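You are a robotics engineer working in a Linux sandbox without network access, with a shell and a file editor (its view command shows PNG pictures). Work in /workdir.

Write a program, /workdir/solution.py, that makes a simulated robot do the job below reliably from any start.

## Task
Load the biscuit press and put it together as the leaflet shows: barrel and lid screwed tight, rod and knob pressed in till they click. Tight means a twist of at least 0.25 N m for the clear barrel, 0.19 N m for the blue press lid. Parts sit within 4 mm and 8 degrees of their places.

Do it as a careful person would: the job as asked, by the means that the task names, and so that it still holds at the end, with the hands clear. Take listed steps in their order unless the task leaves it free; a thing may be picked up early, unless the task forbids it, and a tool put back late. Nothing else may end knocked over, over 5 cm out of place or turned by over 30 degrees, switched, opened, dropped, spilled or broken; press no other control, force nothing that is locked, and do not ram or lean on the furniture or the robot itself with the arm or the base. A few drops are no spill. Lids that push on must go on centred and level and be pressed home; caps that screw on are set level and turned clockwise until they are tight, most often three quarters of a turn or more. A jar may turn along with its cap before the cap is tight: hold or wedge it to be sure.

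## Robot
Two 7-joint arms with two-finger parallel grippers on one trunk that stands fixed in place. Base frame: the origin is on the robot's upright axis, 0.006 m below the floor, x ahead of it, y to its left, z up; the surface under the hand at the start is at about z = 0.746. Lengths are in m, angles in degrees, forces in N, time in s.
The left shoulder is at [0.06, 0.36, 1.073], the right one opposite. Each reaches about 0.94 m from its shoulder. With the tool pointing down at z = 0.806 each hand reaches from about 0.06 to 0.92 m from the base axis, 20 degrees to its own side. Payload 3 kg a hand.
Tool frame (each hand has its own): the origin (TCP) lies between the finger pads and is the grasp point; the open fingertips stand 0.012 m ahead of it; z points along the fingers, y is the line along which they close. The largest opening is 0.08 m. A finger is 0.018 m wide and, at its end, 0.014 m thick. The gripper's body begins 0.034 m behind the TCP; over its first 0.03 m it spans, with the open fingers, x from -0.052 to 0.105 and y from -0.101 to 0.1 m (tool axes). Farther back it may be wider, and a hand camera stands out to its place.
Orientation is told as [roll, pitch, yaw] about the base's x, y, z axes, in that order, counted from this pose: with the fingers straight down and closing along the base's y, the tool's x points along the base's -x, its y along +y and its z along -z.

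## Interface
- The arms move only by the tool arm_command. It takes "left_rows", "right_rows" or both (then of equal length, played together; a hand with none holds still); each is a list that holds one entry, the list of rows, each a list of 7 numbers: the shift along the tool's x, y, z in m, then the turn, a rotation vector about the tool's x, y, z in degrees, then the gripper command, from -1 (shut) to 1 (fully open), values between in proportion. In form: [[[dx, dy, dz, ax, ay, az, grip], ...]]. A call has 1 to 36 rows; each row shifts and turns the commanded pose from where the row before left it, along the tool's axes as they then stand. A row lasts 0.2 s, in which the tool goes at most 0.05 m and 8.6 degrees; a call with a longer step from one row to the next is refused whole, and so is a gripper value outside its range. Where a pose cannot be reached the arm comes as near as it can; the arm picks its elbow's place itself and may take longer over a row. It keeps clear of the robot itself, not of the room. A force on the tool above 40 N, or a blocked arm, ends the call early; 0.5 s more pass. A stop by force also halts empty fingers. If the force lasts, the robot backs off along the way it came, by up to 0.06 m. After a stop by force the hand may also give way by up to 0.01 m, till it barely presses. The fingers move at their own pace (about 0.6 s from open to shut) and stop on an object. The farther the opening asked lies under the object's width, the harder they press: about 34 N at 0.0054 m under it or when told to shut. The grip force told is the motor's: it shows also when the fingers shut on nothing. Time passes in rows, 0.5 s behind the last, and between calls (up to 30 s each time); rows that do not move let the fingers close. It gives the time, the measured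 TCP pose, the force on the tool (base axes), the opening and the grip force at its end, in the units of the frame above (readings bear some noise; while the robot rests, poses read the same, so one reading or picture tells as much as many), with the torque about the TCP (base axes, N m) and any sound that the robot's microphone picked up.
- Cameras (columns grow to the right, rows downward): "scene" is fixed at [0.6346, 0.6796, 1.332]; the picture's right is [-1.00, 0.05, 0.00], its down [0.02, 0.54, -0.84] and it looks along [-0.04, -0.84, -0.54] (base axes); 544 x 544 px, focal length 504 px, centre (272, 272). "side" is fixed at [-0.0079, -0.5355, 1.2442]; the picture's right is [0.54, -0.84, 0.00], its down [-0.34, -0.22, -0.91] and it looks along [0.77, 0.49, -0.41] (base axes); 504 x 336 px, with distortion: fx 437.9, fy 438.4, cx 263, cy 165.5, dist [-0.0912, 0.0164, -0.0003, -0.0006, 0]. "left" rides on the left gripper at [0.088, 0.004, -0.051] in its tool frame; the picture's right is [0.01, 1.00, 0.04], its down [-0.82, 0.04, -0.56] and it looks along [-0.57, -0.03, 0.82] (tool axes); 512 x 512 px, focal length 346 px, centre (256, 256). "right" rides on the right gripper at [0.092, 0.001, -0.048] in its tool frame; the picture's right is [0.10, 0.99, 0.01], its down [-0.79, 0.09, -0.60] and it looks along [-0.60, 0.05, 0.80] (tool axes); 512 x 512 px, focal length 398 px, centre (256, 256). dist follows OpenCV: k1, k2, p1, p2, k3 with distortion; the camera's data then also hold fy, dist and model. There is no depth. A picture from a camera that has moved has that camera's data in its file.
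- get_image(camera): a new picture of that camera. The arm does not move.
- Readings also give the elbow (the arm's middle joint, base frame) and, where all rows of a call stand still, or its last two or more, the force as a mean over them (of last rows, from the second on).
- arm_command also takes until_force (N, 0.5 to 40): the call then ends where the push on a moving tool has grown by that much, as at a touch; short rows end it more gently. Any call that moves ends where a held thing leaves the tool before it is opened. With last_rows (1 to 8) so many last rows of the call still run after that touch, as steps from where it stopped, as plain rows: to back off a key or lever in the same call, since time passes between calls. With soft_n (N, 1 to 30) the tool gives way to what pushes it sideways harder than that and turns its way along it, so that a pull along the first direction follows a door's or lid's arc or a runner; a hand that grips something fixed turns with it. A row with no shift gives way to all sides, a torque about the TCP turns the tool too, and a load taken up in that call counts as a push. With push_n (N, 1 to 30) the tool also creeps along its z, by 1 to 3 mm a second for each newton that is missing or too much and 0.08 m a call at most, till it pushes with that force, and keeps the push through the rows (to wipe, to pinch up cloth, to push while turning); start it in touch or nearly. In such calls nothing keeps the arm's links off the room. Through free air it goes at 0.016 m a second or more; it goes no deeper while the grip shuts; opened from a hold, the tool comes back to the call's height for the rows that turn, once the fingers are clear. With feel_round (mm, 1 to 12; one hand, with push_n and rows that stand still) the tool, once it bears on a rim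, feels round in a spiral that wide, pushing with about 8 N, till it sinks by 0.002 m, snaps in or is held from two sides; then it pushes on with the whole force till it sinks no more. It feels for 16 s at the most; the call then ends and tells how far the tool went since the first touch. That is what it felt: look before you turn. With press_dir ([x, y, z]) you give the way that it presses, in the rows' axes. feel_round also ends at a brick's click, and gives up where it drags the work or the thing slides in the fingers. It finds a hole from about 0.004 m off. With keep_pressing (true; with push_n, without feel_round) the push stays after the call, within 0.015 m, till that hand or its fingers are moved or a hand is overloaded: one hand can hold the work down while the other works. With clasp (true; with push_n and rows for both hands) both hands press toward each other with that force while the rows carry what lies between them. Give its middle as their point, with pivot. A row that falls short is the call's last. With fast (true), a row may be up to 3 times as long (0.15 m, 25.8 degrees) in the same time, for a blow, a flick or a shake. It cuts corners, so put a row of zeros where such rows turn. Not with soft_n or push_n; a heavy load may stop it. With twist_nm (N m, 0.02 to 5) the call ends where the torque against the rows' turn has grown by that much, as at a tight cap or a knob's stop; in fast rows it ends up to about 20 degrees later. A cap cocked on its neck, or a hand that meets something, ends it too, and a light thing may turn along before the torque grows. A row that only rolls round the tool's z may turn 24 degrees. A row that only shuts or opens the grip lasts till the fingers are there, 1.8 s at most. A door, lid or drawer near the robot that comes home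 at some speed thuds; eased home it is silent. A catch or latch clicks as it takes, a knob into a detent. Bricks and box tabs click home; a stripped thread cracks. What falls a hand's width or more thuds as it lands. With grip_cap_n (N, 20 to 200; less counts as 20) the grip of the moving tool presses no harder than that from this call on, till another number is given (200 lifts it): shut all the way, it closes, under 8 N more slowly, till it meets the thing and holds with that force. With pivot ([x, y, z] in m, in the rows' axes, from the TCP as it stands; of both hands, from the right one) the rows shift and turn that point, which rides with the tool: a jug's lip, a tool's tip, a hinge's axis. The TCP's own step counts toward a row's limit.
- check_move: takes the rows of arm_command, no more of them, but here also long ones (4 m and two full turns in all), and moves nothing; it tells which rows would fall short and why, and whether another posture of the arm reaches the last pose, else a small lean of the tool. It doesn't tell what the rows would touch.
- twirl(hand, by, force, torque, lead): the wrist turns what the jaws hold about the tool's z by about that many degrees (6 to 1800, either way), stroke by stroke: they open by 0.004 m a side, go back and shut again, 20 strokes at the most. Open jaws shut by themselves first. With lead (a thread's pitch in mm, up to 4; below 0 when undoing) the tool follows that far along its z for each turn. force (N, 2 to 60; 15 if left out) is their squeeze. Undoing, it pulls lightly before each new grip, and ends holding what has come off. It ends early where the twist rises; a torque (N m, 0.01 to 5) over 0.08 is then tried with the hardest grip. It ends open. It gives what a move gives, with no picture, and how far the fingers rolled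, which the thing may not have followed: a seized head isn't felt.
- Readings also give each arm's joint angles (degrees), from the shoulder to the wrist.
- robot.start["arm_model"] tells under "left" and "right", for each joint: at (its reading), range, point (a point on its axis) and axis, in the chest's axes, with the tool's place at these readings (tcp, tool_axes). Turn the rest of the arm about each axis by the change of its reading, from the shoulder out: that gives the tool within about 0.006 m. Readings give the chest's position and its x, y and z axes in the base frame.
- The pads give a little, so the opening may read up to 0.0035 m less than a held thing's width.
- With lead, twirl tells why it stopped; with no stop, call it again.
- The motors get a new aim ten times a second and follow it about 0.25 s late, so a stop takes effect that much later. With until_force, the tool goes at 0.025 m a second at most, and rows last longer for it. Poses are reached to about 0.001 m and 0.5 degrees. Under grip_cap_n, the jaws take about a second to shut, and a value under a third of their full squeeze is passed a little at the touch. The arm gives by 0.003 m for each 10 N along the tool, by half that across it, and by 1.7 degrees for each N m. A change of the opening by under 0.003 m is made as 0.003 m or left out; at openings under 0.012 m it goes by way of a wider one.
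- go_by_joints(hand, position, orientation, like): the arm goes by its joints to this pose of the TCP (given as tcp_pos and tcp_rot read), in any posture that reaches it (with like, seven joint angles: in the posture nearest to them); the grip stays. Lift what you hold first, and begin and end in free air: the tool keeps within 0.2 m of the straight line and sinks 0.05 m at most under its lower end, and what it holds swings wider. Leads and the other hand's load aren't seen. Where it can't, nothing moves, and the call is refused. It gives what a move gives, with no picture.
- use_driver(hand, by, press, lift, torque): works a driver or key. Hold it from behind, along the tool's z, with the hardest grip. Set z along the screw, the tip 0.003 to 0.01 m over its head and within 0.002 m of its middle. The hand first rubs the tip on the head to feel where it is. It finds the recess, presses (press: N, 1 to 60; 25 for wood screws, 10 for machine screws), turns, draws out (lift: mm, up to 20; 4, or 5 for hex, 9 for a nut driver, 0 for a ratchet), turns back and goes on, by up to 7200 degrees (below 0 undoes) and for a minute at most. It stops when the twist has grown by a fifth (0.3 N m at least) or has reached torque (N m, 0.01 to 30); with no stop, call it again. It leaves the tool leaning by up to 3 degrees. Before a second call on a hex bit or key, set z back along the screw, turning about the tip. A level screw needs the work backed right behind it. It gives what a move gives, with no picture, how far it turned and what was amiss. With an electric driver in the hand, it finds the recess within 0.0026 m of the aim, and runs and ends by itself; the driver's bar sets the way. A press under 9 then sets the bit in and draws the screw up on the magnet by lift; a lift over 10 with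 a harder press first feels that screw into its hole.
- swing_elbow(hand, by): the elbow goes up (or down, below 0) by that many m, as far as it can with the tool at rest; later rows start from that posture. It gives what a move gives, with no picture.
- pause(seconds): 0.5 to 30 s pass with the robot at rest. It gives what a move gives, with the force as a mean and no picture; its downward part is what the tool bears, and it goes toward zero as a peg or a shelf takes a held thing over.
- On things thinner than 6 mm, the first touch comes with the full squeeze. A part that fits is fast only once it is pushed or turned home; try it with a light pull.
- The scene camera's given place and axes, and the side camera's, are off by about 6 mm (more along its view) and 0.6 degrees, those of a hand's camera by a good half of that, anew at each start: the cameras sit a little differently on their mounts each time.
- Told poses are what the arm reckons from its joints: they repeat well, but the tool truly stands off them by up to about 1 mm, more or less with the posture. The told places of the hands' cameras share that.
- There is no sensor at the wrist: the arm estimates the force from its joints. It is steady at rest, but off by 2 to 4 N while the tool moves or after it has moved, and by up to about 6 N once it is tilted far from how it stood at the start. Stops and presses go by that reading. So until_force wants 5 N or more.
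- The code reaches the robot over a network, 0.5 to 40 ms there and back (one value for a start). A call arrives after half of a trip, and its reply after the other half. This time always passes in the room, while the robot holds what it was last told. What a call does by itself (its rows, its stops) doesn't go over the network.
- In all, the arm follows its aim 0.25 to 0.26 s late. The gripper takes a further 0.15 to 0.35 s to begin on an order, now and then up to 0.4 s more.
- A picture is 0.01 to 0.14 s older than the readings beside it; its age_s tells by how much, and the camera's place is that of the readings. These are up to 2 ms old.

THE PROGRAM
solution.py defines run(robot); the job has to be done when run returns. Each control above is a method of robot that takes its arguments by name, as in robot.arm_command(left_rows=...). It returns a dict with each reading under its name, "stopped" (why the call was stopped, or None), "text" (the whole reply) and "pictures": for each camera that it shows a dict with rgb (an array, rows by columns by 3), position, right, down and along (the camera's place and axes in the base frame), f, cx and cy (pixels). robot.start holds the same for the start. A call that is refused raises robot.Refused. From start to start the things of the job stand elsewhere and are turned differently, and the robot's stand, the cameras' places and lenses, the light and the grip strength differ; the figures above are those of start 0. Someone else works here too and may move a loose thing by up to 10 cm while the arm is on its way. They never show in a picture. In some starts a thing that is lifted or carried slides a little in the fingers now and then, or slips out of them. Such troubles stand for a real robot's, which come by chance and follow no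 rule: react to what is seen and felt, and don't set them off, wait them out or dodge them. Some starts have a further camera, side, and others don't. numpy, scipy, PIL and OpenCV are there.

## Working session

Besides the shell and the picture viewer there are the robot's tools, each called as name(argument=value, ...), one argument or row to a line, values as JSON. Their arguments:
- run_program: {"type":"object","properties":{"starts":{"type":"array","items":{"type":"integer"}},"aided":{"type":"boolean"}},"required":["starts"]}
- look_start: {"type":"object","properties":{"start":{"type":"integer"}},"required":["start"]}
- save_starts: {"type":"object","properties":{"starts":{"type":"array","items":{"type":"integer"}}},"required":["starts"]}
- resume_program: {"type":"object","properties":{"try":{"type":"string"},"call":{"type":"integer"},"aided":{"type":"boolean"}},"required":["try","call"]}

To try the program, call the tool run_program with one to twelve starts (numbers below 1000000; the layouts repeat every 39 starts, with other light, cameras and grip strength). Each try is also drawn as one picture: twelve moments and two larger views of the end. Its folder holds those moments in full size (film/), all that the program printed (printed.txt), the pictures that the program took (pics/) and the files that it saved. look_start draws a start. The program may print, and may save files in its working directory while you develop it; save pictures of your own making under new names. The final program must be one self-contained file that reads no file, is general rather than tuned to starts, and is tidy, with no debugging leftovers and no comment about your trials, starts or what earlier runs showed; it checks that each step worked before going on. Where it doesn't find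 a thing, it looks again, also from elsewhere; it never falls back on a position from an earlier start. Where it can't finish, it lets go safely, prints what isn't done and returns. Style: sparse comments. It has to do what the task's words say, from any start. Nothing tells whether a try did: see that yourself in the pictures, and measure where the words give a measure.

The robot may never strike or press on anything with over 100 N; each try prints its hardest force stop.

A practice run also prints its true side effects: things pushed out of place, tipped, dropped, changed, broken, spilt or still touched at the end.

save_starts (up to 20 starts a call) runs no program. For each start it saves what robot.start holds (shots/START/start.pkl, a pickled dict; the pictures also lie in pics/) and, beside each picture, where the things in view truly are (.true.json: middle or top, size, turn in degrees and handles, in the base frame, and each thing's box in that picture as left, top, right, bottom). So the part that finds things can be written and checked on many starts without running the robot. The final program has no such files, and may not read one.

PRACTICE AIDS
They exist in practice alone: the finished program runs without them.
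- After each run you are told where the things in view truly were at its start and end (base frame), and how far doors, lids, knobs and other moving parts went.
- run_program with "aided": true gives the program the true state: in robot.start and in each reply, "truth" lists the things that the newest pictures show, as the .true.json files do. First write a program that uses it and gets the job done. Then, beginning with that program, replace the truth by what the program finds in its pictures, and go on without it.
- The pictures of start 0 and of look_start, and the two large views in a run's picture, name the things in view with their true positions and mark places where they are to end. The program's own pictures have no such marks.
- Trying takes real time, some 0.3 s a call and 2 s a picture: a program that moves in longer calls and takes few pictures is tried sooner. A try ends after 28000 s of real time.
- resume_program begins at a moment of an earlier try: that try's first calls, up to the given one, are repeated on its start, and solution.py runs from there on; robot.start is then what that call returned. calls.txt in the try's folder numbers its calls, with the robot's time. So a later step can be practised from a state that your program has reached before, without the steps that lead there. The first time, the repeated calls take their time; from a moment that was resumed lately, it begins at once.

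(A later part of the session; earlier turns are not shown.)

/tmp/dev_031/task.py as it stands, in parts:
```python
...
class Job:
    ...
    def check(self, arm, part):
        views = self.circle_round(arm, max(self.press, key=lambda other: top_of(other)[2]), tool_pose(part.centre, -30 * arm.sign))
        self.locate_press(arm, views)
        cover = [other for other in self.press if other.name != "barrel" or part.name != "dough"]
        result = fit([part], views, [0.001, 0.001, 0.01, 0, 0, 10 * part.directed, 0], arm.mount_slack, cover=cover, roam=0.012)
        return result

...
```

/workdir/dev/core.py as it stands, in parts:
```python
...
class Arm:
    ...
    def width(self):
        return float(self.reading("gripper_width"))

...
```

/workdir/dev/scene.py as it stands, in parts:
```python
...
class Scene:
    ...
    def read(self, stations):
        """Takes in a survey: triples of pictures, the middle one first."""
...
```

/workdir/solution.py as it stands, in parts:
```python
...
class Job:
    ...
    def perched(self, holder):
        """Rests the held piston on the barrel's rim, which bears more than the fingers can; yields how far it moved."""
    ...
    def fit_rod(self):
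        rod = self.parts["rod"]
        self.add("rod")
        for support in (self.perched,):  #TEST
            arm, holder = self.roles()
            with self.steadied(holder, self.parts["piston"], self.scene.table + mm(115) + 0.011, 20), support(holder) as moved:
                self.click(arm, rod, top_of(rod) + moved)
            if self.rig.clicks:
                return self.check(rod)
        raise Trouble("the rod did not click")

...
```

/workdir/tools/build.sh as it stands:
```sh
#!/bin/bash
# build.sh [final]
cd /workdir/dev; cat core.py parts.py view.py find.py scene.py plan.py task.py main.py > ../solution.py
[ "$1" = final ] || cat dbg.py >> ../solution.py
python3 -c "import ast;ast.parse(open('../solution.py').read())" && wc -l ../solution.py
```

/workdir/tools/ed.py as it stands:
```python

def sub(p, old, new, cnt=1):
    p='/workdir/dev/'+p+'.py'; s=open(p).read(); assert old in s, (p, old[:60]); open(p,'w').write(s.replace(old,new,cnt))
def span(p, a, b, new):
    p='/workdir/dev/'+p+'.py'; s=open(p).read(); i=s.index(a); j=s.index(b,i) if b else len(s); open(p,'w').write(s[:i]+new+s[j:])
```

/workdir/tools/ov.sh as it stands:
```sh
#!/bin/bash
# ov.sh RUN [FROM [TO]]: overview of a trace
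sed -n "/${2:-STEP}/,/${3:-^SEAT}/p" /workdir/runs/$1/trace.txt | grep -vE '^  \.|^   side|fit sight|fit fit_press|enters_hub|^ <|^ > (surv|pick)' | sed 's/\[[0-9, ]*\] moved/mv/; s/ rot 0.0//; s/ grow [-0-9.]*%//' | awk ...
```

```bash
cd /workdir && sed -n '/fit refined rod/,$p' runs/052_start153/trace.txt | grep -vE "side|fit_press" | cut -c1-135 | sed 's/Tz [-0-9. ]*//' | tail -50
```

```text
  fit refined rod [545, 548, 551] moved [-0.2 -0.3 -0.4] rot -0.4 err [0.2 0.3 1.5] tilt 0  score 0.44 0.41
  . 552 park/travel l 13 836 [426.1 434.6 1095.1] [-0 20 0] F [-2 2 1] w 80.1 0.0  
  . 553 go/travel l 17 840 [456.7 29.5 859.5] [2 88 92] F [-4 0 3] w 59.2 0.2  
  . 556 fit_rod/steadied l 3 843 [455.3 -20.8 857.4] [2 88 92] F [-2 1 4] w 59.2 0.1  
  . 557 reach/trim l 9 845 [455.0 -62.3 858.8] [3 88 93] F [-2 2 4] w 59.2 0.0  
  . 558 grip/jaws l 1 847 [455.0 -62.2 858.8] [3 88 93] F [-2 2 4] w 18.9 30.7  
  . 559 fit_rod/perched l 12 850 [455.3 -45.9 883.1] [3 88 93] F [-2 2 2] w 18.9 31.0  
  . 560 lower/trim l 5 851 [455.0 -46.4 878.0] [2 88 92] F [-1 2 4] w 18.9 30.9 !! {'stopped': 'stopped in row 5 (left han
  . 561 lower/nudge l 3 852 [455.0 -46.4 878.0] [2 88 92] F [-2 3 12] w 18.9 30.6  
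  . 562 lower/nudge l 1 853 [455.1 -46.4 878.0] [2 88 92] F [-2 2 4] w 18.9 31.0  
 > click 562 right rod 
  . 563 go/travel r 12 856 [454.9 -48.3 1002.7] [-0 0 48] F [1 -1 0] w 0.0 24.4  
  . 564 click/trim r 2 857 [455.2 -50.0 972.8] [0 -0 48] F [0 1 0] w 0.0 24.3  
  . 565 lower/trim r 11 859 [454.7 -49.4 962.3] [0 -0 48] F [0 -0 2] w 0.0 24.0 !! {'stopped': 'stopped in row 8 (right ha
  . 566 lower/nudge r 3 860 [454.8 -49.2 962.2] [0 -0 48] F [-0 -1 8] w 0.0 24.2  
  . 567 lower/nudge r 1 861 [454.2 -49.4 962.4] [0 -0 48] F [1 -0 0] w 0.0 24.5  
  . 568 click/nudge r 2 862 [454.9 -49.1 962.3] [0 -0 48] F [0 -0 5] w 0.0 24.0  
  . 569 click/nudge r 2 863 [455.0 -48.8 962.1] [0 -0 48] F [-0 -1 9] w 0.0 24.2  
  . 570 click/nudge r 2 864 [456.0 -49.0 962.2] [-0 -1 48] F [-0 -1 13] w 0.0 24.3  
  . 571 click/nudge r 2 864 [455.8 -48.5 962.1] [-0 -1 48] F [-0 -1 16] w 0.0 23.9  
  . 572 click/nudge r 2 865 [455.5 -48.0 961.2] [-0 -1 48] F [-4 -3 22] w 0.0 23.7 !! {'heard': 'snap'} 
  . 573 fit_rod/click r 5 867 [455.2 -49.3 1012.7] [-0 0 48] F [0 -1 -1] w 0.0 24.1  
  . 574 perched/trim l 3 868 [455.3 -45.7 887.7] [3 88 93] F [-2 1 3] w 18.9 31.0  
  . 575 perched/trim l 5 870 [454.3 -62.7 884.6] [2 88 92] F [-3 -0 3] w 18.9 31.3  
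  . 576 lower/trim l 11 872 [455.7 -62.1 863.3] [2 88 92] F [-3 0 4] w 18.9 31.0  
  . 577 lower/trim l 3 873 [454.9 -62.1 859.2] [2 88 92] F [-3 0 4] w 18.9 30.8  
  . 578 steadied/jaws l 1 875 [454.9 -62.1 859.2] [2 88 92] F [-3 1 5] w 58.8 0.0  
  . 579 fit_rod/steadied l 5 876 [454.7 27.9 862.5] [1 88 91] F [-1 -1 4] w 58.8 0.2  
  . 580 park/travel r 12 879 [435.6 -435.6 1091.3] [0 18 0] F [-1 2 -1] w 0.0 23.8  
  . 581 park/travel l 17 883 [426.7 435.3 1093.4] [0 20 0] F [-1 2 2] w 58.8 0.0  
  . 582 go/travel l 18 888 [547.8 -5.3 989.4] [0 -27 -146] F [-2 3 2] w 79.8 0.2  
  . 585 go/travel l 6 890 [494.5 41.1 986.2] [0 -27 -108] F [-1 1 2] w 79.8 0.1  
  . 588 go/travel l 6 893 [420.5 42.9 988.3] [0 -27 -70] F [0 0 1] w 79.8 0.1  
  fit refined rod [584, 587, 590] moved [-0.0 0.0 -0.3] rot 0.0 err [0.1 0.2 1.3] tilt 0  score 0.43 0.43
  . 591 park/travel l 13 898 [427.2 433.8 1096.2] [0 20 0] F [-1 2 2] w 79.8 0.1  
END t 898 k 0.9597 table 0.7380 cpu 12
SEAT foot [0 0 0] disc [0 -1 -1] barrel [0 0 -0] dough [-2 -1 -1] piston [-1 0 -1] rod [-1 0 -0]
```

```bash
cd /workdir && cat > /tmp/e.py <<'EOF'
exec(open('/workdir/tools/ed.py').read())
sub('task','for support in (self.perched,):  #TEST','for support in (lambda _: contextlib.nullcontext(0), self.perched):')
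sub('task','return self.check(rod)','return')
EOF
python /tmp/e.py && tools/build.sh
```

```text
1977 ../solution.py
```

run_program(
  starts=[154,157,158,159,160,161,162,163],
  aided=true,
)

```text
start 154: the program ran to its end; ended at 5819 s after 5688 calls; force stops 0; side effects: none; picture: runs/053_start154/film.png
truly, at the start (base frame, m): press foot middle [0.608, -0.391, 0.751], turned -20.0 degrees; star disc middle [0.595, -0.051, 0.771], turned -88.0 degrees; chilled dough log middle [0.669, -0.253, 0.779], turned -105.0 degrees; white piston middle [0.534, -0.482, 0.752], turned 149.0 degrees; red dosing collar middle [0.629, -0.289, 0.747], turned 55.0 degrees; black cross handle middle [0.774, -0.281, 0.746], turned -8.0 degrees; clear barrel middle [0.783, -0.013, 0.762], turned 111.0 degrees; piston rod middle [0.597, -0.123, 0.789], turned 163.0 degrees; blue press lid middle [0.816, -0.187, 0.751], turned -59.0 degrees; blue end knob middle [0.59, -0.257, 0.748], turned -134.0 degrees; parts holder middle [0.594, -0.082, 0.754], turned -86.0 degrees; red lollipop middle [0.742, 0.099, 0.778], turned -144.0 degrees; biscuit fence middle [0.723, 0.158, 0.763], turned -144.0 degrees; biscuit tree middle [0.799, 0.141, 0.779], turned -144.0 degrees; biscuit rack middle [0.78, 0.163, 0.747], turned -144.0 degrees; biscuit chimney middle [0.702, 0.285, 0.758], turned -98.0 degrees
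truly, at the end (base frame, m): press foot middle [0.485, -0.016, 0.751], turned -54.0 degrees; star disc middle [0.485, -0.016, 0.752], turned 0.0 degrees; chilled dough log middle [0.484, -0.015, 0.794], turned -19.0 degrees; white piston middle [0.484, -0.016, 0.848], turned -48.0 degrees; red dosing collar middle [0.629, -0.289, 0.747], turned 55.0 degrees; black cross handle middle [0.774, -0.281, 0.746], turned -8.0 degrees; clear barrel middle [0.485, -0.016, 0.804], turned 62.0 degrees; piston rod middle [0.484, -0.016, 0.892], turned -32.0 degrees; blue press lid middle [0.484, -0.016, 0.875], turned 28.0 degrees; blue end knob middle [0.59, -0.257, 0.748], turned -134.0 degrees
Could not screw in the barrel: the lid slipped out of the fingers
Could not screw in the barrel: the barrel slipped out of the fingers
Could not screw on the lid: the lid slipped out of the fingers
Could not screw on the lid: the lid slipped out of the fingers
Could not screw on the lid: the lid is not in its place
Could not screw on the lid: there is no free way for the hand
Could not screw on the lid: the lid is not to be seen
Could not screw on the lid: the lid cannot be taken
Not done: screw on the lid, slip on the collar, slip on the handle, click on the knob

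start 157: the program ran to its end; ended at 971 s after 937 calls; force stops 0; side effects: none; picture: runs/053_start157/film.png
truly, at the start (base frame, m): press foot middle [0.855, -0.236, 0.76], turned -73.0 degrees; star disc middle [0.687, 0.157, 0.781], turned 72.0 degrees; chilled dough log middle [0.844, 0.167, 0.789], turned -127.0 degrees; white piston middle [0.82, 0.043, 0.761], turned 68.0 degrees; red dosing collar middle [0.718, -0.143, 0.756], turned -142.0 degrees; black cross handle middle [0.836, -0.069, 0.755], turned -65.0 degrees; clear barrel middle [0.583, -0.084, 0.772], turned 178.0 degrees; piston rod middle [0.641, 0.096, 0.799], turned 121.0 degrees; blue press lid middle [0.631, -0.238, 0.76], turned 27.0 degrees; blue end knob middle [0.739, -0.39, 0.757], turned -56.0 degrees; parts holder middle [0.668, 0.129, 0.763], turned -130.0 degrees; red lollipop middle [0.811, 0.261, 0.784], turned -132.0 degrees; biscuit chimney middle [0.695, 0.373, 0.766], turned -96.0 degrees; biscuit fence middle [0.782, 0.312, 0.77], turned -132.0 degrees
truly, at the end (base frame, m): press foot middle [0.453, 0.044, 0.76], turned -66.0 degrees; star disc middle [0.453, 0.042, 0.768], turned -7.0 degrees; chilled dough log middle [0.844, 0.167, 0.789], turned -127.0 degrees; white piston middle [0.82, 0.043, 0.761], turned 68.0 degrees; red dosing collar middle [0.718, -0.143, 0.756], turned -142.0 degrees; black cross handle middle [0.836, -0.069, 0.755], turned -65.0 degrees; clear barrel middle [0.583, -0.084, 0.772], turned 178.0 degrees; piston rod middle [0.641, 0.096, 0.799], turned 121.0 degrees; blue press lid middle [0.631, -0.238, 0.76], turned 27.0 degrees; blue end knob middle [0.739, -0.39, 0.757], turned -56.0 degrees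; biscuit chimney middle [0.695, 0.373, 0.766], turned -96.0 degrees
Could not stand the foot: the fingers missed the foot
Could not lay in the star disc: the disc lay askew in the foot
Could not lay in the star disc: the disc is not where it was seen
Could not lay in the star disc: the disc is not where it was seen
Could not lay in the star disc: the disc is not where it was seen
Could not lay in the star disc: the disc is not where it was seen
Could not lay in the star disc: the disc cannot be taken
Not done: lay in the star disc, screw in the barrel, load the dough, put in the piston, click in the rod, screw on the lid, slip on the collar, slip on the handle, click on the knob

start 158: the program ran to its end; ended at 1950 s after 1405 calls; force stops 0; side effects: none; picture: runs/053_start158/film.png
truly, at the start (base frame, m): press foot middle [0.746, -0.151, 0.75], turned -111.0 degrees; star disc middle [0.6, 0.161, 0.77], turned -140.0 degrees; chilled dough log middle [0.607, -0.114, 0.777], turned -112.0 degrees; white piston middle [0.509, -0.228, 0.752], turned -111.0 degrees; red dosing collar middle [0.832, -0.24, 0.747], turned -167.0 degrees; black cross handle middle [0.868, -0.137, 0.746], turned 78.0 degrees; clear barrel middle [0.657, 0.021, 0.761], turned -112.0 degrees; piston rod middle [0.57, 0.098, 0.786], turned -56.0 degrees; blue press lid middle [0.528, -0.008, 0.751], turned -149.0 degrees; blue end knob middle [0.56, -0.067, 0.748], turned 18.0 degrees; parts holder middle [0.588, 0.132, 0.753], turned -117.0 degrees; red lollipop middle [0.804, 0.243, 0.777], turned -123.0 degrees; biscuit fence middle [0.766, 0.291, 0.763], turned -123.0 degrees; biscuit chimney middle [0.666, 0.409, 0.756], turned -99.0 degrees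; biscuit tree middle [0.842, 0.302, 0.778], turned -123.0 degrees; biscuit rack middle [0.817, 0.316, 0.747], turned -123.0 degrees
truly, at the end (base frame, m): press foot middle [0.434, 0.008, 0.75], turned -179.0 degrees; star disc middle [0.434, 0.008, 0.751], turned 149.0 degrees; chilled dough log middle [0.432, 0.005, 0.791], turned 36.0 degrees; white piston middle [0.433, 0.008, 0.843], turned -39.0 degrees; red dosing collar middle [0.433, 0.008, 0.872], turned -126.0 degrees; black cross handle middle [0.433, 0.009, 0.912], turned -179.0 degrees; clear barrel middle [0.434, 0.008, 0.801], turned -74.0 degrees; piston rod middle [0.433, 0.008, 0.885], turned -134.0 degrees; blue press lid middle [0.434, 0.008, 0.851], turned 159.0 degrees; blue end knob middle [0.433, 0.009, 0.929], turned 95.0 degrees; biscuit chimney middle [0.666, 0.409, 0.756], turned -99.0 degrees
Could not stand the foot: the foot is not where it was seen
Could not load the dough: the dough slipped out of the fingers
Could not slip on the handle: the handle is not where it was seen

start 159: the program ran to its end; ended at 809 s after 783 calls; force stops 0; side effects: none; picture: runs/053_start159/film.png
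truly, at the start (base frame, m): press foot middle [0.622, -0.217, 0.745], turned 121.0 degrees; star disc middle [0.575, 0.117, 0.765], turned -75.0 degrees; chilled dough log middle [0.73, 0.012, 0.773], turned 56.0 degrees; white piston middle [0.614, -0.074, 0.746], turned 52.0 degrees; red dosing collar middle [0.835, -0.232, 0.741], turned 62.0 degrees; black cross handle middle [0.835, 0.128, 0.74], turned 117.0 degrees; clear barrel middle [0.72, 0.244, 0.756], turned 30.0 degrees; piston rod middle [0.565, 0.05, 0.783], turned -146.0 degrees; blue press lid middle [0.816, 0.008, 0.745], turned 155.0 degrees; blue end knob middle [0.807, -0.333, 0.742], turned -18.0 degrees; parts holder middle [0.571, 0.09, 0.748], turned -99.0 degrees
truly, at the end (base frame, m): press foot middle [0.44, -0.032, 0.745], turned 121.0 degrees; star disc middle [0.557, 0.117, 0.764], turned -62.0 degrees; chilled dough log middle [0.73, 0.012, 0.773], turned 56.0 degrees; white piston middle [0.614, -0.074, 0.746], turned 52.0 degrees; red dosing collar middle [0.835, -0.232, 0.741], turned 62.0 degrees; black cross handle middle [0.835, 0.128, 0.74], turned 117.0 degrees; clear barrel middle [0.72, 0.244, 0.756], turned 30.0 degrees; piston rod middle [0.562, 0.045, 0.783], turned -145.0 degrees; blue press lid middle [0.816, 0.008, 0.745], turned 155.0 degrees; blue end knob middle [0.807, -0.333, 0.742], turned -18.0 degrees
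Could not lay in the star disc: the disc slipped out of the fingers
Could not lay in the star disc: the fingers missed the disc
Could not lay in the star disc: the disc is not where it was seen
Could not lay in the star disc: the disc is not where it was seen
Could not lay in the star disc: the disc is not where it was seen
Could not lay in the star disc: the disc is not where it was seen
Not done: lay in the star disc, screw in the barrel, load the dough, put in the piston, click in the rod, screw on the lid, slip on the collar, slip on the handle, click on the knob

start 160: the program ran to its end; ended at 1737 s after 1224 calls; force stops 0; side effects: none; picture: runs/053_start160/film.png
truly, at the start (base frame, m): press foot middle [0.624, -0.004, 0.744], turned -52.0 degrees; star disc middle [0.648, 0.161, 0.765], turned 80.0 degrees; chilled dough log middle [0.723, -0.02, 0.772], turned -152.0 degrees; white piston middle [0.805, -0.073, 0.746], turned -26.0 degrees; red dosing collar middle [0.652, -0.173, 0.74], turned 143.0 degrees; black cross handle middle [0.791, -0.197, 0.739], turned 103.0 degrees; clear barrel middle [0.769, 0.066, 0.756], turned -115.0 degrees; piston rod middle [0.645, 0.091, 0.783], turned -122.0 degrees; blue press lid middle [0.497, -0.12, 0.745], turned -4.0 degrees; blue end knob middle [0.819, 0.012, 0.741], turned -142.0 degrees; parts holder middle [0.647, 0.132, 0.747], turned -93.0 degrees; biscuit chimney middle [0.739, 0.466, 0.749], turned -116.0 degrees; biscuit fence middle [0.858, 0.389, 0.755], turned -76.0 degrees; biscuit fence middle [0.882, 0.295, 0.755], turned -76.0 degrees; red lollipop middle [0.943, 0.291, 0.77], turned -76.0 degrees; biscuit tree middle [0.925, 0.358, 0.771], turned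 -76.0 degrees
truly, at the end (base frame, m): press foot middle [0.479, -0.001, 0.744], turned -83.0 degrees; star disc middle [0.478, -0.001, 0.745], turned -68.0 degrees; chilled dough log middle [0.477, -0.002, 0.788], turned -74.0 degrees; white piston middle [0.478, -0.001, 0.844], turned 48.0 degrees; red dosing collar middle [0.479, -0.001, 0.876], turned -142.0 degrees; black cross handle middle [0.478, -0.001, 0.918], turned 169.0 degrees; clear barrel middle [0.479, -0.001, 0.798], turned -39.0 degrees; piston rod middle [0.478, -0.001, 0.889], turned 164.0 degrees; blue press lid middle [0.479, -0.001, 0.853], turned 62.0 degrees; blue end knob middle [0.478, -0.001, 0.936], turned 142.0 degrees
Could not screw in the barrel: the barrel slipped out of the fingers
Could not click in the rod: the rod slipped out of the fingers

start 161: the program ran to its end; ended at 1439 s after 956 calls; force stops 0; side effects: none; picture: runs/053_start161/film.png
truly, at the start (base frame, m): press foot middle [0.695, 0.199, 0.752], turned -175.0 degrees; star disc middle [0.725, 0.111, 0.771], turned -100.0 degrees; chilled dough log middle [0.561, 0.213, 0.778], turned 69.0 degrees; white piston middle [0.642, 0.016, 0.754], turned -113.0 degrees; red dosing collar middle [0.628, -0.073, 0.749], turned 178.0 degrees; black cross handle middle [0.787, -0.052, 0.748], turned -58.0 degrees; clear barrel middle [0.689, -0.111, 0.763], turned 104.0 degrees; piston rod middle [0.741, 0.046, 0.787], turned 173.0 degrees; blue press lid middle [0.669, -0.38, 0.753], turned 85.0 degrees; blue end knob middle [0.637, -0.029, 0.75], turned -76.0 degrees; red lollipop middle [0.801, 0.281, 0.779], turned -90.0 degrees; biscuit fence middle [0.744, 0.3, 0.764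], turned -90.0 degrees; biscuit chimney middle [0.673, 0.366, 0.758], turned -97.0 degrees; biscuit tree middle [0.801, 0.35, 0.78], turned -90.0 degrees; biscuit fence middle [0.744, 0.395, 0.764], turned -90.0 degrees; biscuit rack middle [0.772, 0.348, 0.749], turned -90.0 degrees
truly, at the end (base frame, m): press foot middle [0.479, -0.001, 0.752], turned 121.0 degrees; star disc middle [0.479, -0.001, 0.753], turned 156.0 degrees; chilled dough log middle [0.478, -0.003, 0.792], turned -14.0 degrees; white piston middle [0.478, -0.001, 0.843], turned -90.0 degrees; red dosing collar middle [0.478, -0.001, 0.872], turned 174.0 degrees; black cross handle middle [0.478, -0.001, 0.91], turned 0.0 degrees; clear barrel middle [0.479, -0.001, 0.802], turned 23.0 degrees; piston rod middle [0.478, -0.001, 0.884], turned 87.0 degrees; blue press lid middle [0.479, -0.001, 0.851], turned 20.0 degrees; blue end knob middle [0.478, -0.001, 0.927], turned -16.0 degrees; biscuit chimney middle [0.673, 0.366, 0.758], turned -97.0 degrees

start 162: the program ran to its end; ended at 1405 s after 901 calls; force stops 0; side effects: none; picture: runs/053_start162/film.png
truly, at the start (base frame, m): press foot middle [0.796, 0.026, 0.762], turned -107.0 degrees; star disc middle [0.626, 0.359, 0.782], turned -102.0 degrees; chilled dough log middle [0.507, 0.277, 0.79], turned 96.0 degrees; white piston middle [0.612, 0.011, 0.764], turned 90.0 degrees; red dosing collar middle [0.756, -0.072, 0.759], turned 83.0 degrees; black cross handle middle [0.468, 0.186, 0.758], turned -83.0 degrees; clear barrel middle [0.745, 0.204, 0.774], turned -113.0 degrees; piston rod middle [0.617, 0.29, 0.8], turned 47.0 degrees; blue press lid middle [0.617, 0.128, 0.763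], turned 96.0 degrees; blue end knob middle [0.634, 0.216, 0.759], turned -150.0 degrees; parts holder middle [0.622, 0.33, 0.765], turned -98.0 degrees; red lollipop middle [0.693, 0.479, 0.789], turned -80.0 degrees; biscuit fence middle [0.632, 0.487, 0.774], turned -80.0 degrees; biscuit chimney middle [0.448, 0.543, 0.77], turned -103.0 degrees; biscuit tree middle [0.681, 0.548, 0.79], turned -80.0 degrees; biscuit rack middle [0.652, 0.541, 0.759], turned -80.0 degrees
truly, at the end (base frame, m): press foot middle [0.482, -0.001, 0.762], turned 179.0 degrees; star disc middle [0.481, 0.0, 0.763], turned -116.0 degrees; chilled dough log middle [0.482, 0.001, 0.805], turned 25.0 degrees; white piston middle [0.482, 0.0, 0.858], turned 47.0 degrees; red dosing collar middle [0.482, 0.0, 0.889], turned 157.0 degrees; black cross handle middle [0.482, -0.001, 0.93], turned 0.0 degrees; clear barrel middle [0.482, -0.001, 0.815], turned -98.0 degrees; piston rod middle [0.482, 0.0, 0.902], turned -25.0 degrees; blue press lid middle [0.482, -0.001, 0.867], turned -76.0 degrees; blue end knob middle [0.482, 0.0, 0.948], turned -135.0 degrees; biscuit chimney middle [0.448, 0.543, 0.77], turned -103.0 degrees; biscuit fence middle [0.632, 0.487, 0.774], turned -80.0 degrees; red lollipop middle [0.693, 0.479, 0.789], turned -80.0 degrees; parts holder middle [0.622, 0.33, 0.765], turned -98.0 degrees; biscuit fence middle [0.615, 0.584, 0.774], turned -80.0 degrees; biscuit tree middle [0.681, 0.548, 0.79], turned -80.0 degrees

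start 163: the program ran to its end; ended at 681 s after 563 calls; force stops 0; side effects: none; picture: runs/053_start163/film.png
truly, at the start (base frame, m): press foot middle [0.523, -0.253, 0.744], turned 25.0 degrees; star disc middle [0.655, 0.01, 0.764], turned -131.0 degrees; chilled dough log middle [0.74, 0.125, 0.772], turned -38.0 degrees; white piston middle [0.791, -0.181, 0.745], turned -24.0 degrees; red dosing collar middle [0.626, -0.344, 0.74], turned -168.0 degrees; black cross handle middle [0.603, -0.157, 0.739], turned -135.0 degrees; clear barrel middle [0.789, -0.041, 0.756], turned 118.0 degrees; piston rod middle [0.615, -0.058, 0.782], turned 46.0 degrees; blue press lid middle [0.688, -0.24, 0.744], turned -121.0 degrees; blue end knob middle [0.604, -0.404, 0.741], turned 34.0 degrees; biscuit chimney middle [0.674, 0.306, 0.749], turned -121.0 degrees; biscuit fence middle [0.795, 0.184, 0.755], turned -69.0 degrees; parts holder middle [0.637, -0.023, 0.747], turned -122.0 degrees; biscuit fence middle [0.761, 0.275, 0.755], turned -69.0 degrees; red lollipop middle [0.857, 0.187, 0.769], turned -69.0 degrees; biscuit rack middle [0.805, 0.24, 0.739], turned -69.0 degrees
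truly, at the end (base frame, m): press foot middle [0.48, 0.0, 0.744], turned 25.0 degrees; star disc middle [0.48, 0.001, 0.745], turned 139.0 degrees; chilled dough log middle [0.74, 0.125, 0.772], turned -38.0 degrees; white piston middle [0.791, -0.181, 0.745], turned -24.0 degrees; red dosing collar middle [0.626, -0.344, 0.74], turned -168.0 degrees; black cross handle middle [0.603, -0.157, 0.739], turned -135.0 degrees; clear barrel middle [0.431, 0.089, 0.782], turned 4.0 degrees; piston rod middle [0.615, -0.058, 0.782], turned 46.0 degrees; blue press lid middle [0.579, -0.25, 0.744], turned -128.0 degrees; blue end knob middle [0.604, -0.404, 0.741], turned 34.0 degrees; parts holder middle [0.636, -0.022, 0.747], turned -121.0 degrees; press leaflet middle [0.968, -0.169, 0.871], turned -99.0 degrees
Could not screw in the barrel: the barrel slipped out of the fingers
Could not screw in the barrel: the lid is not where it was seen
Could not screw in the barrel: there is no free way for the hand
Could not screw in the barrel: the right arm stopped on its way
Could not screw in the barrel: the right arm stopped on its way
Could not screw in the barrel: the right arm stopped on its way
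Not done: screw in the barrel, load the dough, put in the piston, click in the rod, screw on the lid, slip on the collar, slip on the handle, click on the knob
```

```bash
cd /workdir; sed -n '/STEP.*disc/,/FAILED/p' runs/053_start159/trace.txt | grep -vE "squeeze|side|fit_press" | cut -c1-150 | sed 's/Tz [-0-9. ]*//' | head -24; tools/ov.sh 053_start159 "FAILED" | cut -c1-130 | head -22
```

```text
STEP 168 lay in the star disc
  . 169 park/travel l 24 200 [422.9 426.9 1091.0] [-0 21 0] F [-1 -2 -2] w 79.9 0.0  
 > pick 169 disc   
  . 170 go/travel l 12 205 [576.1 119.0 870.6] [0 0 -45] F [-0 -1 -2] w 79.9 0.0  
  . 173 locate/circle_round l 6 208 [576.2 118.6 870.6] [-0 -0 45] F [1 -1 -0] w 79.9 0.0  
  fit locate disc [172, 175] moved [-0.8 -0.2 0.3] rot 0.0 err [-0.6 0.2 0.5] tilt 0 grow 0.8% score 0.84 0.88
  . 176 go/travel l 2 210 [573.6 116.7 790.5] [0 -0 45] F [0 -2 -2] w 62.9 0.1  
  . 177 reach/trim l 4 212 [574.6 117.1 772.1] [-0 0 45] F [0 -2 -1] w 62.9 0.1  
  . 178 grip/jaws l 1 213 [574.6 117.2 772.1] [-0 0 45] F [0 -2 -1] w 50.9 0.1  
  . 179 grip/jaws l 1 214 [574.6 117.2 772.1] [-0 0 45] F [0 -2 -1] w 48.0 21.4  
  . 183 pick/nudge l 3 217 [574.4 117.4 801.9] [-0 0 45] F [0 -0 -2] w 48.0 20.8  
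  . 184 go/travel l 30 219 [574.3 116.9 861.8] [-0 0 45] F [0 -1 -2] w 43.9 0.1 !! {'stopped': 'stopped in row 4 (left hand): the held t
FAILED 187 lay in the star disc Slipped('the disc slipped out of the fingers') ['fit_disc', 'add', 'insert', 'present', 'go', 'travel', 'follow', 'che
STEP 302 lay in the star disc
 > pick 302 disc   
  . 303 go/travel l 18 336 [562.8 118.4 815.7] [0 0 -135] F [-1 -1 0] w 79.9 0.1  
  . 306 locate/circle_round l 6 339 [563.7 118.3 816.4] [0 -0 -45] F [0 -1 -1] w 79.9 0.1  
  fit locate disc [305, 308] moved [-1.0 -0.4 -0.6] rot 0.0 err [-1.0 -0.0 0.5] tilt 19 grow 0.4% score 0.45 0.46
  . 309 go/travel l 1 341 [560.3 118.2 790.0] [0 0 -45] F [0 -0 -1] w 62.9 0.1  
  . 310 reach/trim l 4 342 [561.2 117.7 771.7] [0 0 -45] F [1 -0 -0] w 62.9 0.0  
  . 311 grip/jaws l 1 343 [561.2 117.7 771.7] [0 0 -45] F [1 -0 -0] w 50.9 0.1  
  . 312 grip/jaws l 1 344 [561.2 117.6 771.8] [0 0 -45] F [1 -0 -0] w 43.9 0.1  
  . 316 pick/jaws l 1 348 [561.2 117.6 771.8] [0 0 -45] F [1 -0 -0] w 62.9 0.0  
  . 317 take/pick l 1 349 [561.1 118.1 789.6] [0 0 -45] F [0 -1 -2] w 62.9 0.0  
FAILED 187 lay in the star disc Slipped('the disc slipped out of the fingers') ['fit_disc', 'add', 'insert', 'present', 'go', 'tra
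   presence foot 0.66/1 disc 0.36/13 barrel 0.49/2 dough 0.70/2 piston 0.72/3 rod 0.41/1 lid 0.65/3 collar 0.69/3 handle 0.64/3 kn
   spot disc [562 118 765] z1.0 31 score 0.70 rival 0.44 err [0 -0 1] tilt 19
   press err [2.2 0.4 -0.1] score 0.70
STEP 302 lay in the star disc
  fit locate disc mv [-1.0 -0.4 -0.6] err [-1.0 -0.0 0.5] tilt 19 score 0.45 0.46
FAILED 317 lay in the star disc Trouble('the fingers missed the disc') ['fit_disc', 'add', 'insert', 'take', 'pick']
   presence foot 0.63/2 disc 0.70/4 barrel 0.48/2 dough 0.70/2 piston 0.71/3 rod 0.40/6 lid 0.70/3 collar 0.67/3 handle 0.64/3 kno
   spot disc [443 -30 734] z1.0 0 score 0.42 rival 0.41 err [-114 -147 -30] tilt 19
   press err [-0.3 2.9 -0.1] score 0.68
STEP 428 lay in the star disc
  fit locate disc mv [1.3 1.9 1.0] err [-116.8 -143.8 -29.4] tilt 19 score 0.26 0.17
FAILED 434 lay in the star disc Trouble('the disc is not where it was seen') ['fit_disc', 'add', 'insert', 'take', 'pick', 'locate
   presence foot 0.68/3 disc 0.00/190 barrel 0.47/2 dough 0.69/2 piston 0.72/3 rod 0.38/6 lid 0.65/3 collar 0.67/3 handle 0.64/3 k
   spot disc [443 -30 734] z1.0 0 score 0.46 rival 0.30 err [-114 -147 -30] tilt 19
   press err [-0.3 2.9 -0.1] score 0.70
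STEP 543 lay in the star disc
  fit locate disc mv [-0.5 0.9 2.1] err [-114.0 -146.3 -28.3] tilt 19 score 0.25 0.23
FAILED 549 lay in the star disc Trouble('the disc is not where it was seen') ['fit_disc', 'add', 'insert', 'take', 'pick', 'locate
   presence foot 0.66/3 disc 0.26/188 barrel 0.48/2 dough 0.70/2 piston 0.72/3 rod 0.42/6 lid 0.65/3 collar 0.68/3 handle 0.64/3 k
   spot disc [445 -32 734] z1.0 0 score 0.49 rival 0.28 err [-112 -150 -30] tilt 19
   press err [2.2 0.4 -0.1] score 0.71
```

```bash
cd /workdir && tools/ov.sh 053_start157 | grep -v "spot [a-ce-z]\|spot dough" | cut -c1-140 | head -34; sed -n '/STEP.*disc/,/FAILED/{p;/FAILED/q}' runs/053_start157/trace.txt | grep -vE "squeeze|side|fit_press" | cut -c1-130 | sed 's/Tz [-0-9. ]*//' | head -44
```

```text
STEP 0 look over the table
   spot disc [682 158 779] z1.0 31 score 0.79 rival 0.32 err [-5 1 -2] tilt 0
STEP 109 stand the foot
  fit locate foot mv [7.0 -1.5 -0.4] err [-0.0 0.3 -1.0] tilt 0 score 0.72 0.73
FAILED 126 stand the foot Trouble('the fingers missed the foot') ['stand_foot', 'take', 'pick']
   presence foot 0.10/66 disc 0.77/4 barrel 0.38/2 dough 0.66/3 piston 0.61/5 rod 0.36/4 lid 0.67/1 collar 0.60/4 handle 0.50/6 knob 0.53/5
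STEP 235 stand the foot
  fit locate foot mv [-1.5 -0.9 -0.4] err [-0.4 0.6 -1.0] tilt 0 score 0.74 0.75
 > set_down 251 right 
  fit calibrate foot mv [-0.2 0.3 0.0] err [-0.2 -0.1 -0.6] tilt 0 mount [-1.0 -0.8 -10.3] [-0.24 0.50 0.03] score 0.78 0.72
  fit calibrate foot mv [-0.4 0.3 0.0] err [-0.6 0.2 -0.6] tilt 0 mount [-4.1 -2.3 3.1] [-0.09 0.13 0.05] score 0.77 0.73
STEP 294 lay in the star disc
  fit locate disc mv [2.7 -1.0 0.0] err [-1.2 -0.5 -0.7] tilt 0 score 0.86 0.90
  SIGHT disc shift [-0.3 0.3 0.3] turn [0.0 -0.6 0.0] relerr [-1.5 1.0 -0.0] blind [-1.2 0.8 -0.3] tilt 0
 > sink 327 left  
  fit refined disc mv [-0.5 -0.2 0.0] err [-1.1 -0.5 -6.1] tilt 23  score 0.68 0.63
  fit locate foot mv [0.8 0.1 -0.2] err [-0.3 -0.2 -0.8] tilt 0 score 0.52 0.52
 > set_down 357 left 
FAILED 363 lay in the star disc Trouble('the disc lay askew in the foot') ['fit_disc']
   presence foot 0.65/3 disc 0.05/176 barrel 0.47/2 dough 0.76/3 piston 0.70/5 rod 0.37/4 lid 0.79/1 collar 0.73/4 handle 0.61/6 knob 0.65/5
   spot disc [455 50 748] z1.0 0 score 0.32 rival 0.22 err [2 8 -20] tilt 21
   press err [-2.4 0.1 -0.6] score 0.70
STEP 472 lay in the star disc
  fit locate disc mv [-3.8 -3.1 0.2] err [-3.3 1.3 -20.0] tilt 21 score 0.15 0.16
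FAILED 478 lay in the star disc Trouble('the disc is not where it was seen') ['fit_disc', 'add', 'insert', 'take', 'pick', 'locate']
   presence foot 0.63/2 disc 0.00/21 barrel 0.46/2 dough 0.77/3 piston 0.72/5 rod 0.37/4 lid 0.78/1 collar 0.72/4 handle 0.61/6 knob 0.69/5
   spot disc [453 45 748] z1.0 0 score 0.66 rival 0.21 err [-0 3 -20] tilt 21
   press err [-2.4 0.1 -0.6] score 0.66
STEP 589 lay in the star disc
  fit locate disc mv [7.5 1.1 1.2] err [6.1 4.1 -19.0] tilt 21 score 0.23 0.24
FAILED 595 lay in the star disc Trouble('the disc is not where it was seen') ['fit_disc', 'add', 'insert', 'take', 'pick', 'locate']
   presence foot 0.67/2 disc 0.00/20 barrel 0.45/2 dough 0.76/3 piston 0.71/5 rod 0.39/4 lid 0.80/1 collar 0.74/4 handle 0.61/6 knob 0.63/5
   spot disc [455 50 748] z1.0 0 score 0.35 rival 0.17 err [2 8 -20] tilt 21
   press err [-2.4 0.1 -0.6] score 0.70
STEP 294 lay in the star disc
  . 295 park/travel l 24 341 [423.7 425.0 1090.5] [-0 22 0] F [1 0 1] w 80.0 0.0  
 > pick 295 disc   
  . 296 go/travel l 12 344 [681.5 157.8 854.8] [-0 0 -75] F [-0 1 1] w 80.0 0.0  
  . 299 locate/circle_round l 6 347 [681.6 158.2 854.7] [0 0 15] F [1 1 0] w 80.0 0.0  
  fit locate disc [298, 301] moved [2.7 -1.0 0.0] rot 0.0 err [-1.2 -0.5 -0.7] tilt 0 grow 0.5% score 0.86 0.90
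  . 302 go/travel l 2 350 [685.8 156.8 805.8] [0 -0 15] F [-0 0 1] w 65.0 0.0  
  . 303 reach/trim l 4 351 [685.8 156.3 786.2] [0 0 15] F [0 -0 -0] w 65.0 0.0  
  . 304 grip/jaws l 1 352 [685.8 156.2 786.1] [0 0 15] F [0 -0 -1] w 53.0 0.0  
  . 305 grip/jaws l 1 354 [685.8 156.2 786.1] [0 0 15] F [0 -0 -0] w 49.9 16.5  
  . 309 pick/nudge l 3 358 [685.9 155.9 816.4] [0 0 15] F [0 0 0] w 49.9 16.8  
  . 310 go/travel l 30 364 [454.6 48.2 809.9] [0 0 -75] F [0 -0 -0] w 49.9 17.2  
  . 311 go/travel r 19 369 [572.1 -35.1 879.7] [0 -21 145] F [0 -0 1] w 80.0 0.0  
  . 314 go/travel r 6 372 [488.7 -61.7 865.3] [-0 -21 108] F [1 -0 1] w 80.0 0.0  
  . 317 go/travel r 6 375 [404.1 -87.2 880.0] [-0 -22 70] F [1 0 1] w 80.0 0.1  
  fit refined foot [313, 316, 319] moved [0.0 -0.0 -0.0] rot 0.0 err [-1.1 -0.3 -0.6] tilt 0  score 0.67 0.65
  fit sight disc [313, 316, 319] moved [0.7 0.6 -0.7] rot -0.6 err [1.8 0.2 0.2] tilt 0  score 0.76 0.81
  SIGHT disc shift [-0.3 0.3 0.3] turn [0.0 -0.6 0.0] relerr [-1.5 1.0 -0.0] blind [-1.2 0.8 -0.3] tilt 0
  . 325 park/travel r 14 385 [419.5 -428.1 1090.5] [-0 26 -0] F [0 0 1] w 80.0 0.0  
  . 326 insert/trim l 3 386 [453.9 47.6 787.3] [0 1 -75] F [1 -0 1] w 49.9 16.8  
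  . 327 insert/trim l 1 387 [454.2 47.8 784.8] [-0 1 -75] F [-0 0 3] w 49.9 16.7  
 > sink 327 left  
  . 328 sink/trim l 1 387 [453.7 47.5 784.9] [0 1 -75] F [0 0 0] w 49.9 17.4  
  . 329 lower/trim l 1 388 [453.7 46.2 785.2] [0 1 -75] F [0 0 1] w 49.9 16.6  
  . 330 release/jaws l 1 389 [453.6 46.2 785.2] [0 1 -75] F [0 0 1] w 64.0 0.1  
  . 331 release/nudge l 1 390 [453.7 47.0 795.2] [0 1 -75] F [1 0 0] w 64.0 0.0  
  . 332 insert/nudge l 2 391 [453.6 46.6 822.4] [0 1 -75] F [0 -0 -1] w 64.0 0.0  
  . 333 park/travel l 12 394 [423.5 424.2 1091.8] [-0 22 -0] F [0 -2 1] w 64.0 0.1  
  . 334 go/travel l 18 398 [455.0 49.3 829.9] [-0 0 -120] F [0 -0 0] w 80.0 0.1  
  . 337 check/circle_round l 6 401 [455.2 49.4 830.4] [0 0 -30] F [-0 1 0] w 80.0 0.0  
  fit refined disc [336, 339] moved [-0.5 -0.2 0.0] rot 0.0 err [-1.1 -0.5 -6.1] tilt 23  score 0.68 0.63
  . 340 go/travel l 1 403 [453.9 47.3 801.0] [-0 -0 -30] F [-1 -0 -0] w 0.0 18.6  
  . 341 lower/trim l 14 406 [454.1 47.0 787.1] [-0 -0 -30] F [-0 1 2] w 0.0 17.9 !! {'stopped': 'stopped in row 11 (l
  . 342 lower/nudge l 3 407 [454.3 46.8 786.4] [-0 -0 -30] F [-2 2 8] w 0.0 18.5  
  . 343 lower/nudge l 1 408 [454.1 47.2 787.1] [-0 -0 -30] F [0 -1 3] w 0.0 19.0  
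  . 344 feel_level/trim l 1 408 [453.8 47.7 801.4] [0 0 -30] F [1 0 1] w 0.0 19.0  
 > pick 344 foot   
  . 345 go/travel l 6 410 [458.6 63.5 819.7] [-20 -0 -15] F [-0 -1 -2] w 79.4 0.0  
  . 348 locate/circle_round l 6 413 [458.6 63.9 819.4] [0 -20 -105] F [1 1 -1] w 79.4 0.1  
  fit locate foot [347, 350] moved [0.8 0.1 -0.2] rot 0.0 err [-0.3 -0.2 -0.8] tilt 0 grow 0.1% score 0.52 0.52
  . 351 go/travel l 1 415 [454.7 49.2 798.1] [0 -20 -105] F [0 1 0] w 76.5 0.1  
  . 352 reach/trim l 7 417 [455.0 48.9 765.7] [-0 -20 -105] F [0 1 -0] w 76.5 0.0  
  . 353 grip/jaws l 1 419 [455.0 49.0 765.8] [-0 -20 -105] F [-1 2 1] w 61.0 27.9  
  . 354 pick/nudge l 3 420 [454.5 49.3 795.4] [-0 -20 -105] F [0 1 -4] w 61.0 27.8  
```

```bash
cd /workdir && tools/ov.sh 053_start163 "STEP.*barrel" | grep -v presence | cut -c1-190 | head -30; grep -n "!!" runs/053_start163/trace.txt | grep -v "'stopped in row [0-9]* (\(left\|right\) hand[): ]*'}" | tail -8 | cut -c1-330
```

```text
STEP 216 screw in the barrel
 > try_lid 216
  fit locate barrel mv [-0.0 -3.9 -0.0] rot -0.1 err [-0.1 -0.5 -0.6] tilt 90 score 0.45 0.44
 > set_down 227 right 
FAILED 231 screw in the barrel Slipped('the barrel slipped out of the fingers') ['fit_barrel', 'try_lid', 'set_down', 'go', 'travel', 'follow', 'check_load']
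   spot barrel [780 -20 756] z0.0 0 score 0.44 rival 0.18 err [-2 -0 -0] tilt 90
   press err [-0.3 -0.1 -0.1] score 0.72
STEP 346 screw in the barrel
 > try_lid 346
  fit locate barrel mv [-0.2 -0.9 0.1] rot 0.2 err [0.4 -0.8 -0.3] tilt 90 score 0.55 0.53
 > set_down 356 left 
  fit locate lid mv [12.5 3.2 0.0] err [-56.1 12.8 0.3] tilt 0 score 0.00 0.00
FAILED 375 screw in the barrel Trouble('the lid is not where it was seen') ['fit_barrel', 'try_lid', 'take', 'pick', 'locate']
   spot lid [755 -245 744] z-1.0 0 score 0.74 rival 0.07 err [-2 -0 0] tilt 0
   press err [2.2 -0.1 -0.1] score 0.70
STEP 486 screw in the barrel
 > try_lid 486
  fit locate barrel mv [0.3 0.2 -0.3] err [-0.2 -0.3 0.4] tilt 0 score 0.58 0.57
 > set_down 496 right 
  fit locate lid mv [-2.1 0.1 -0.4] err [-0.0 -0.8 -0.1] tilt 0 score 0.72 0.60
 > set_down 521 right
FAILED 533 screw in the barrel Cramped('there is no free way for the hand') ['fit_barrel', 'try_lid', 'take', 'set_down', 'go']
 > set_down 536 right
END t 681 k 1.0333 table 0.7310 cpu 179
SEAT foot [0 0 0] disc [0 1 0]
338:  . 555 park/travel r 24 675 [598.4 -251.5 795.5] [-9 7 163] F [-1 -0 -1] Tz -0.02 -0.27 w 71.7 0.1 !! {'right hand out of reach, approached as f': 'row 1 (row 1: joint 5, 6 at its end (1 is at the shoulder); short by 0.015 m and 6.0 degrees)'} [-4 46 20 94 163 -33 38]
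340:  . 556 park/travel r 24 676 [592.6 -256.2 802.0] [-9 7 160] F [0 -0 -2] Tz 0.21 -0.2 w 71.7 0.0 !! {'right hand out of reach, approached as f': 'row 1 (row 1: joint 5, 6 at its end (1 is at the shoulder); short by 0.007 m and 3.0 degrees)'} [-4 44 19 96 164 -32 41]
342:  . 557 park/travel r 24 676 [588.2 -259.7 806.8] [-9 6 157] F [0 1 -2] Tz 0.06 -0.18 w 71.7 0.1 !! {'right hand out of reach, approached as f': 'row 1 (row 1: joint 5, 6 at its end (1 is at the shoulder); short by 0.008 m and 3.0 degrees)'} [-4 43 19 97 165 -32 44]
344:  . 558 park/travel r 24 677 [583.7 -262.8 812.9] [-9 6 153] F [-0 -1 -1] Tz 0.03 -0.07 w 71.7 0.0 !! {'right hand out of reach, approached as f': 'row 1 (row 1: joint 5, 6 at its end (1 is at the shoulder); short by 0.008 m and 3.0 degrees)'} [-5 41 19 99 165 -33 47]
346:  . 559 park/travel r 23 678 [579.3 -266.8 817.2] [-9 5 150] F [-0 0 -1] Tz 0.11 -0.04 w 71.7 0.0 !! {'right hand out of reach, approached as f': 'row 1 (row 1: joint 5, 6 at its end (1 is at the shoulder); short by 0.013 m and 5.0 degrees)'} [-5 40 19 100 165 -33 50]
348:  . 560 park/travel r 22 679 [575.3 -270.4 822.4] [-9 4 147] F [1 -2 -0] Tz 0.05 -0.17 w 71.7 0.1 !! {'right hand out of reach, approached as f': 'row 1 (row 1: joint 5, 6 at its end (1 is at the shoulder); short by 0.013 m and 5.0 degrees)'} [-6 39 19 101 165 -33 53]
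350:  . 561 park/travel r 21 680 [571.0 -273.5 826.4] [-9 4 144] F [1 -1 -1] Tz -0.1 -0.16 w 71.7 0.0 !! {'right hand out of reach, approached as f': 'row 1 (row 1: joint 5, 6 at its end (1 is at the shoulder); short by 0.013 m and 5.0 degrees)'} [-6 38 19 102 165 -32 56]
351:  . 562 park/travel r 20 681 [565.7 -277.4 832.4] [-9 4 141] F [0 -1 -1] Tz 0.06 -0.11 w 71.7 0.1 !! {'right hand out of reach, approached as f': 'row 1 (row 1: joint 5, 6 at its end (1 is at the shoulder); short by 0.01 m and 4.0 degrees)'} [-6 36 19 104 165 -33 60]
```

```bash
cd /workdir && tools/ov.sh 053_start154 "STEP.*on the lid" | grep -v "presence\|press err" | cut -c1-170 | head -40
```

```text
STEP 882 screw on the lid
  fit locate lid mv [-0.4 0.4 -1.4] err [-0.1 1.5 -0.8] tilt 0 score 0.67 0.53
 > set_down 894 right
  fit locate lid mv [-4.3 -2.1 -0.4] err [0.4 1.3 -0.9] tilt 90 score 0.47 0.46
 > set_down 909 right
  fit locate lid mv [0.5 0.1 1.5] err [1.0 -0.5 -18.9](old) tilt 179 score 0.63 0.64
FAILED 927 screw on the lid Slipped('the lid slipped out of the fingers') ['fit_lid', 'add', 'insert', 'take', 'pick', 'nudge', 'move', 'follow', 'check_load']
STEP 1042 screw on the lid
  fit locate lid mv [-0.9 1.3 1.3] err [-0.5 -0.4 2.1] tilt 180 score 0.62 0.64
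FAILED 1056 screw on the lid Slipped('the lid slipped out of the fingers') ['fit_lid', 'add', 'insert', 'present', 'go', 'travel', 'travel', 'follow', 'check_lo
STEP 1173 screw on the lid
  fit locate lid mv [4.8 -8.7 -2.4] err [0.7 63.3 -25.8](old) tilt 180 score 0.46 0.35
  SIGHT lid shift [-1.8 -0.2 -2.3] turn [-0.0 0.7 -0.0] relerr [0.1 -0.0 2.0] blind [2.0 0.2 4.3] tilt 177
 > sink 1202 right  
  SIGHT lid shift [0.2 0.1 -4.6] turn [0.1 1.6 0.1] relerr [0.2 -0.2 1.5] blind [-0.0 -0.3 6.1] tilt 177
 > sink 1292 right  
  SIGHT lid shift [-0.3 0.2 -0.2] turn [0.0 0.5 0.0] relerr [0.0 0.2 0.5] blind [0.3 0.0 0.7] tilt 180
 > sink 1471 right  
  fit refined lid mv [-0.2 0.6 -0.1] err [1.3 -0.2 -10.7] tilt 180  score 0.16 0.15
FAILED 5338 screw on the lid Trouble('the lid is not in its place') ['fit_lid', 'add', 'check']
STEP 5447 screw on the lid
  fit locate lid mv [-2.0 4.8 2.1] err [-0.7 4.5 -8.5] tilt 180 score 0.42 0.21
FAILED 5457 screw on the lid Cramped('there is no free way for the hand') ['fit_lid', 'add', 'insert', 'present', 'go']
 > set_down 5460 left
   spot lid False False 0 score 0.12 rival 0.11 err [0.484, -0.016, 0.875] tilt 180
STEP 5577 screw on the lid
FAILED 5577 screw on the lid Trouble('the lid is not to be seen') ['fit_lid', 'add', 'insert', 'take']
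   spot lid [860 -405 752] z1.0 0 score 0.18 rival 0.16 err [376 -389 -123] tilt 180
STEP 5687 screw on the lid
FAILED 5687 screw on the lid Trouble('the lid cannot be taken') ['fit_lid', 'add', 'insert', 'take']
END t 5803 k 1.0045 table 0.7387 cpu 378
SEAT foot [0 0 -0] disc [0 0 -0] barrel [0 0 0] dough [-1 1 0] piston [-1 0 -0] rod [-1 0 -0]
```

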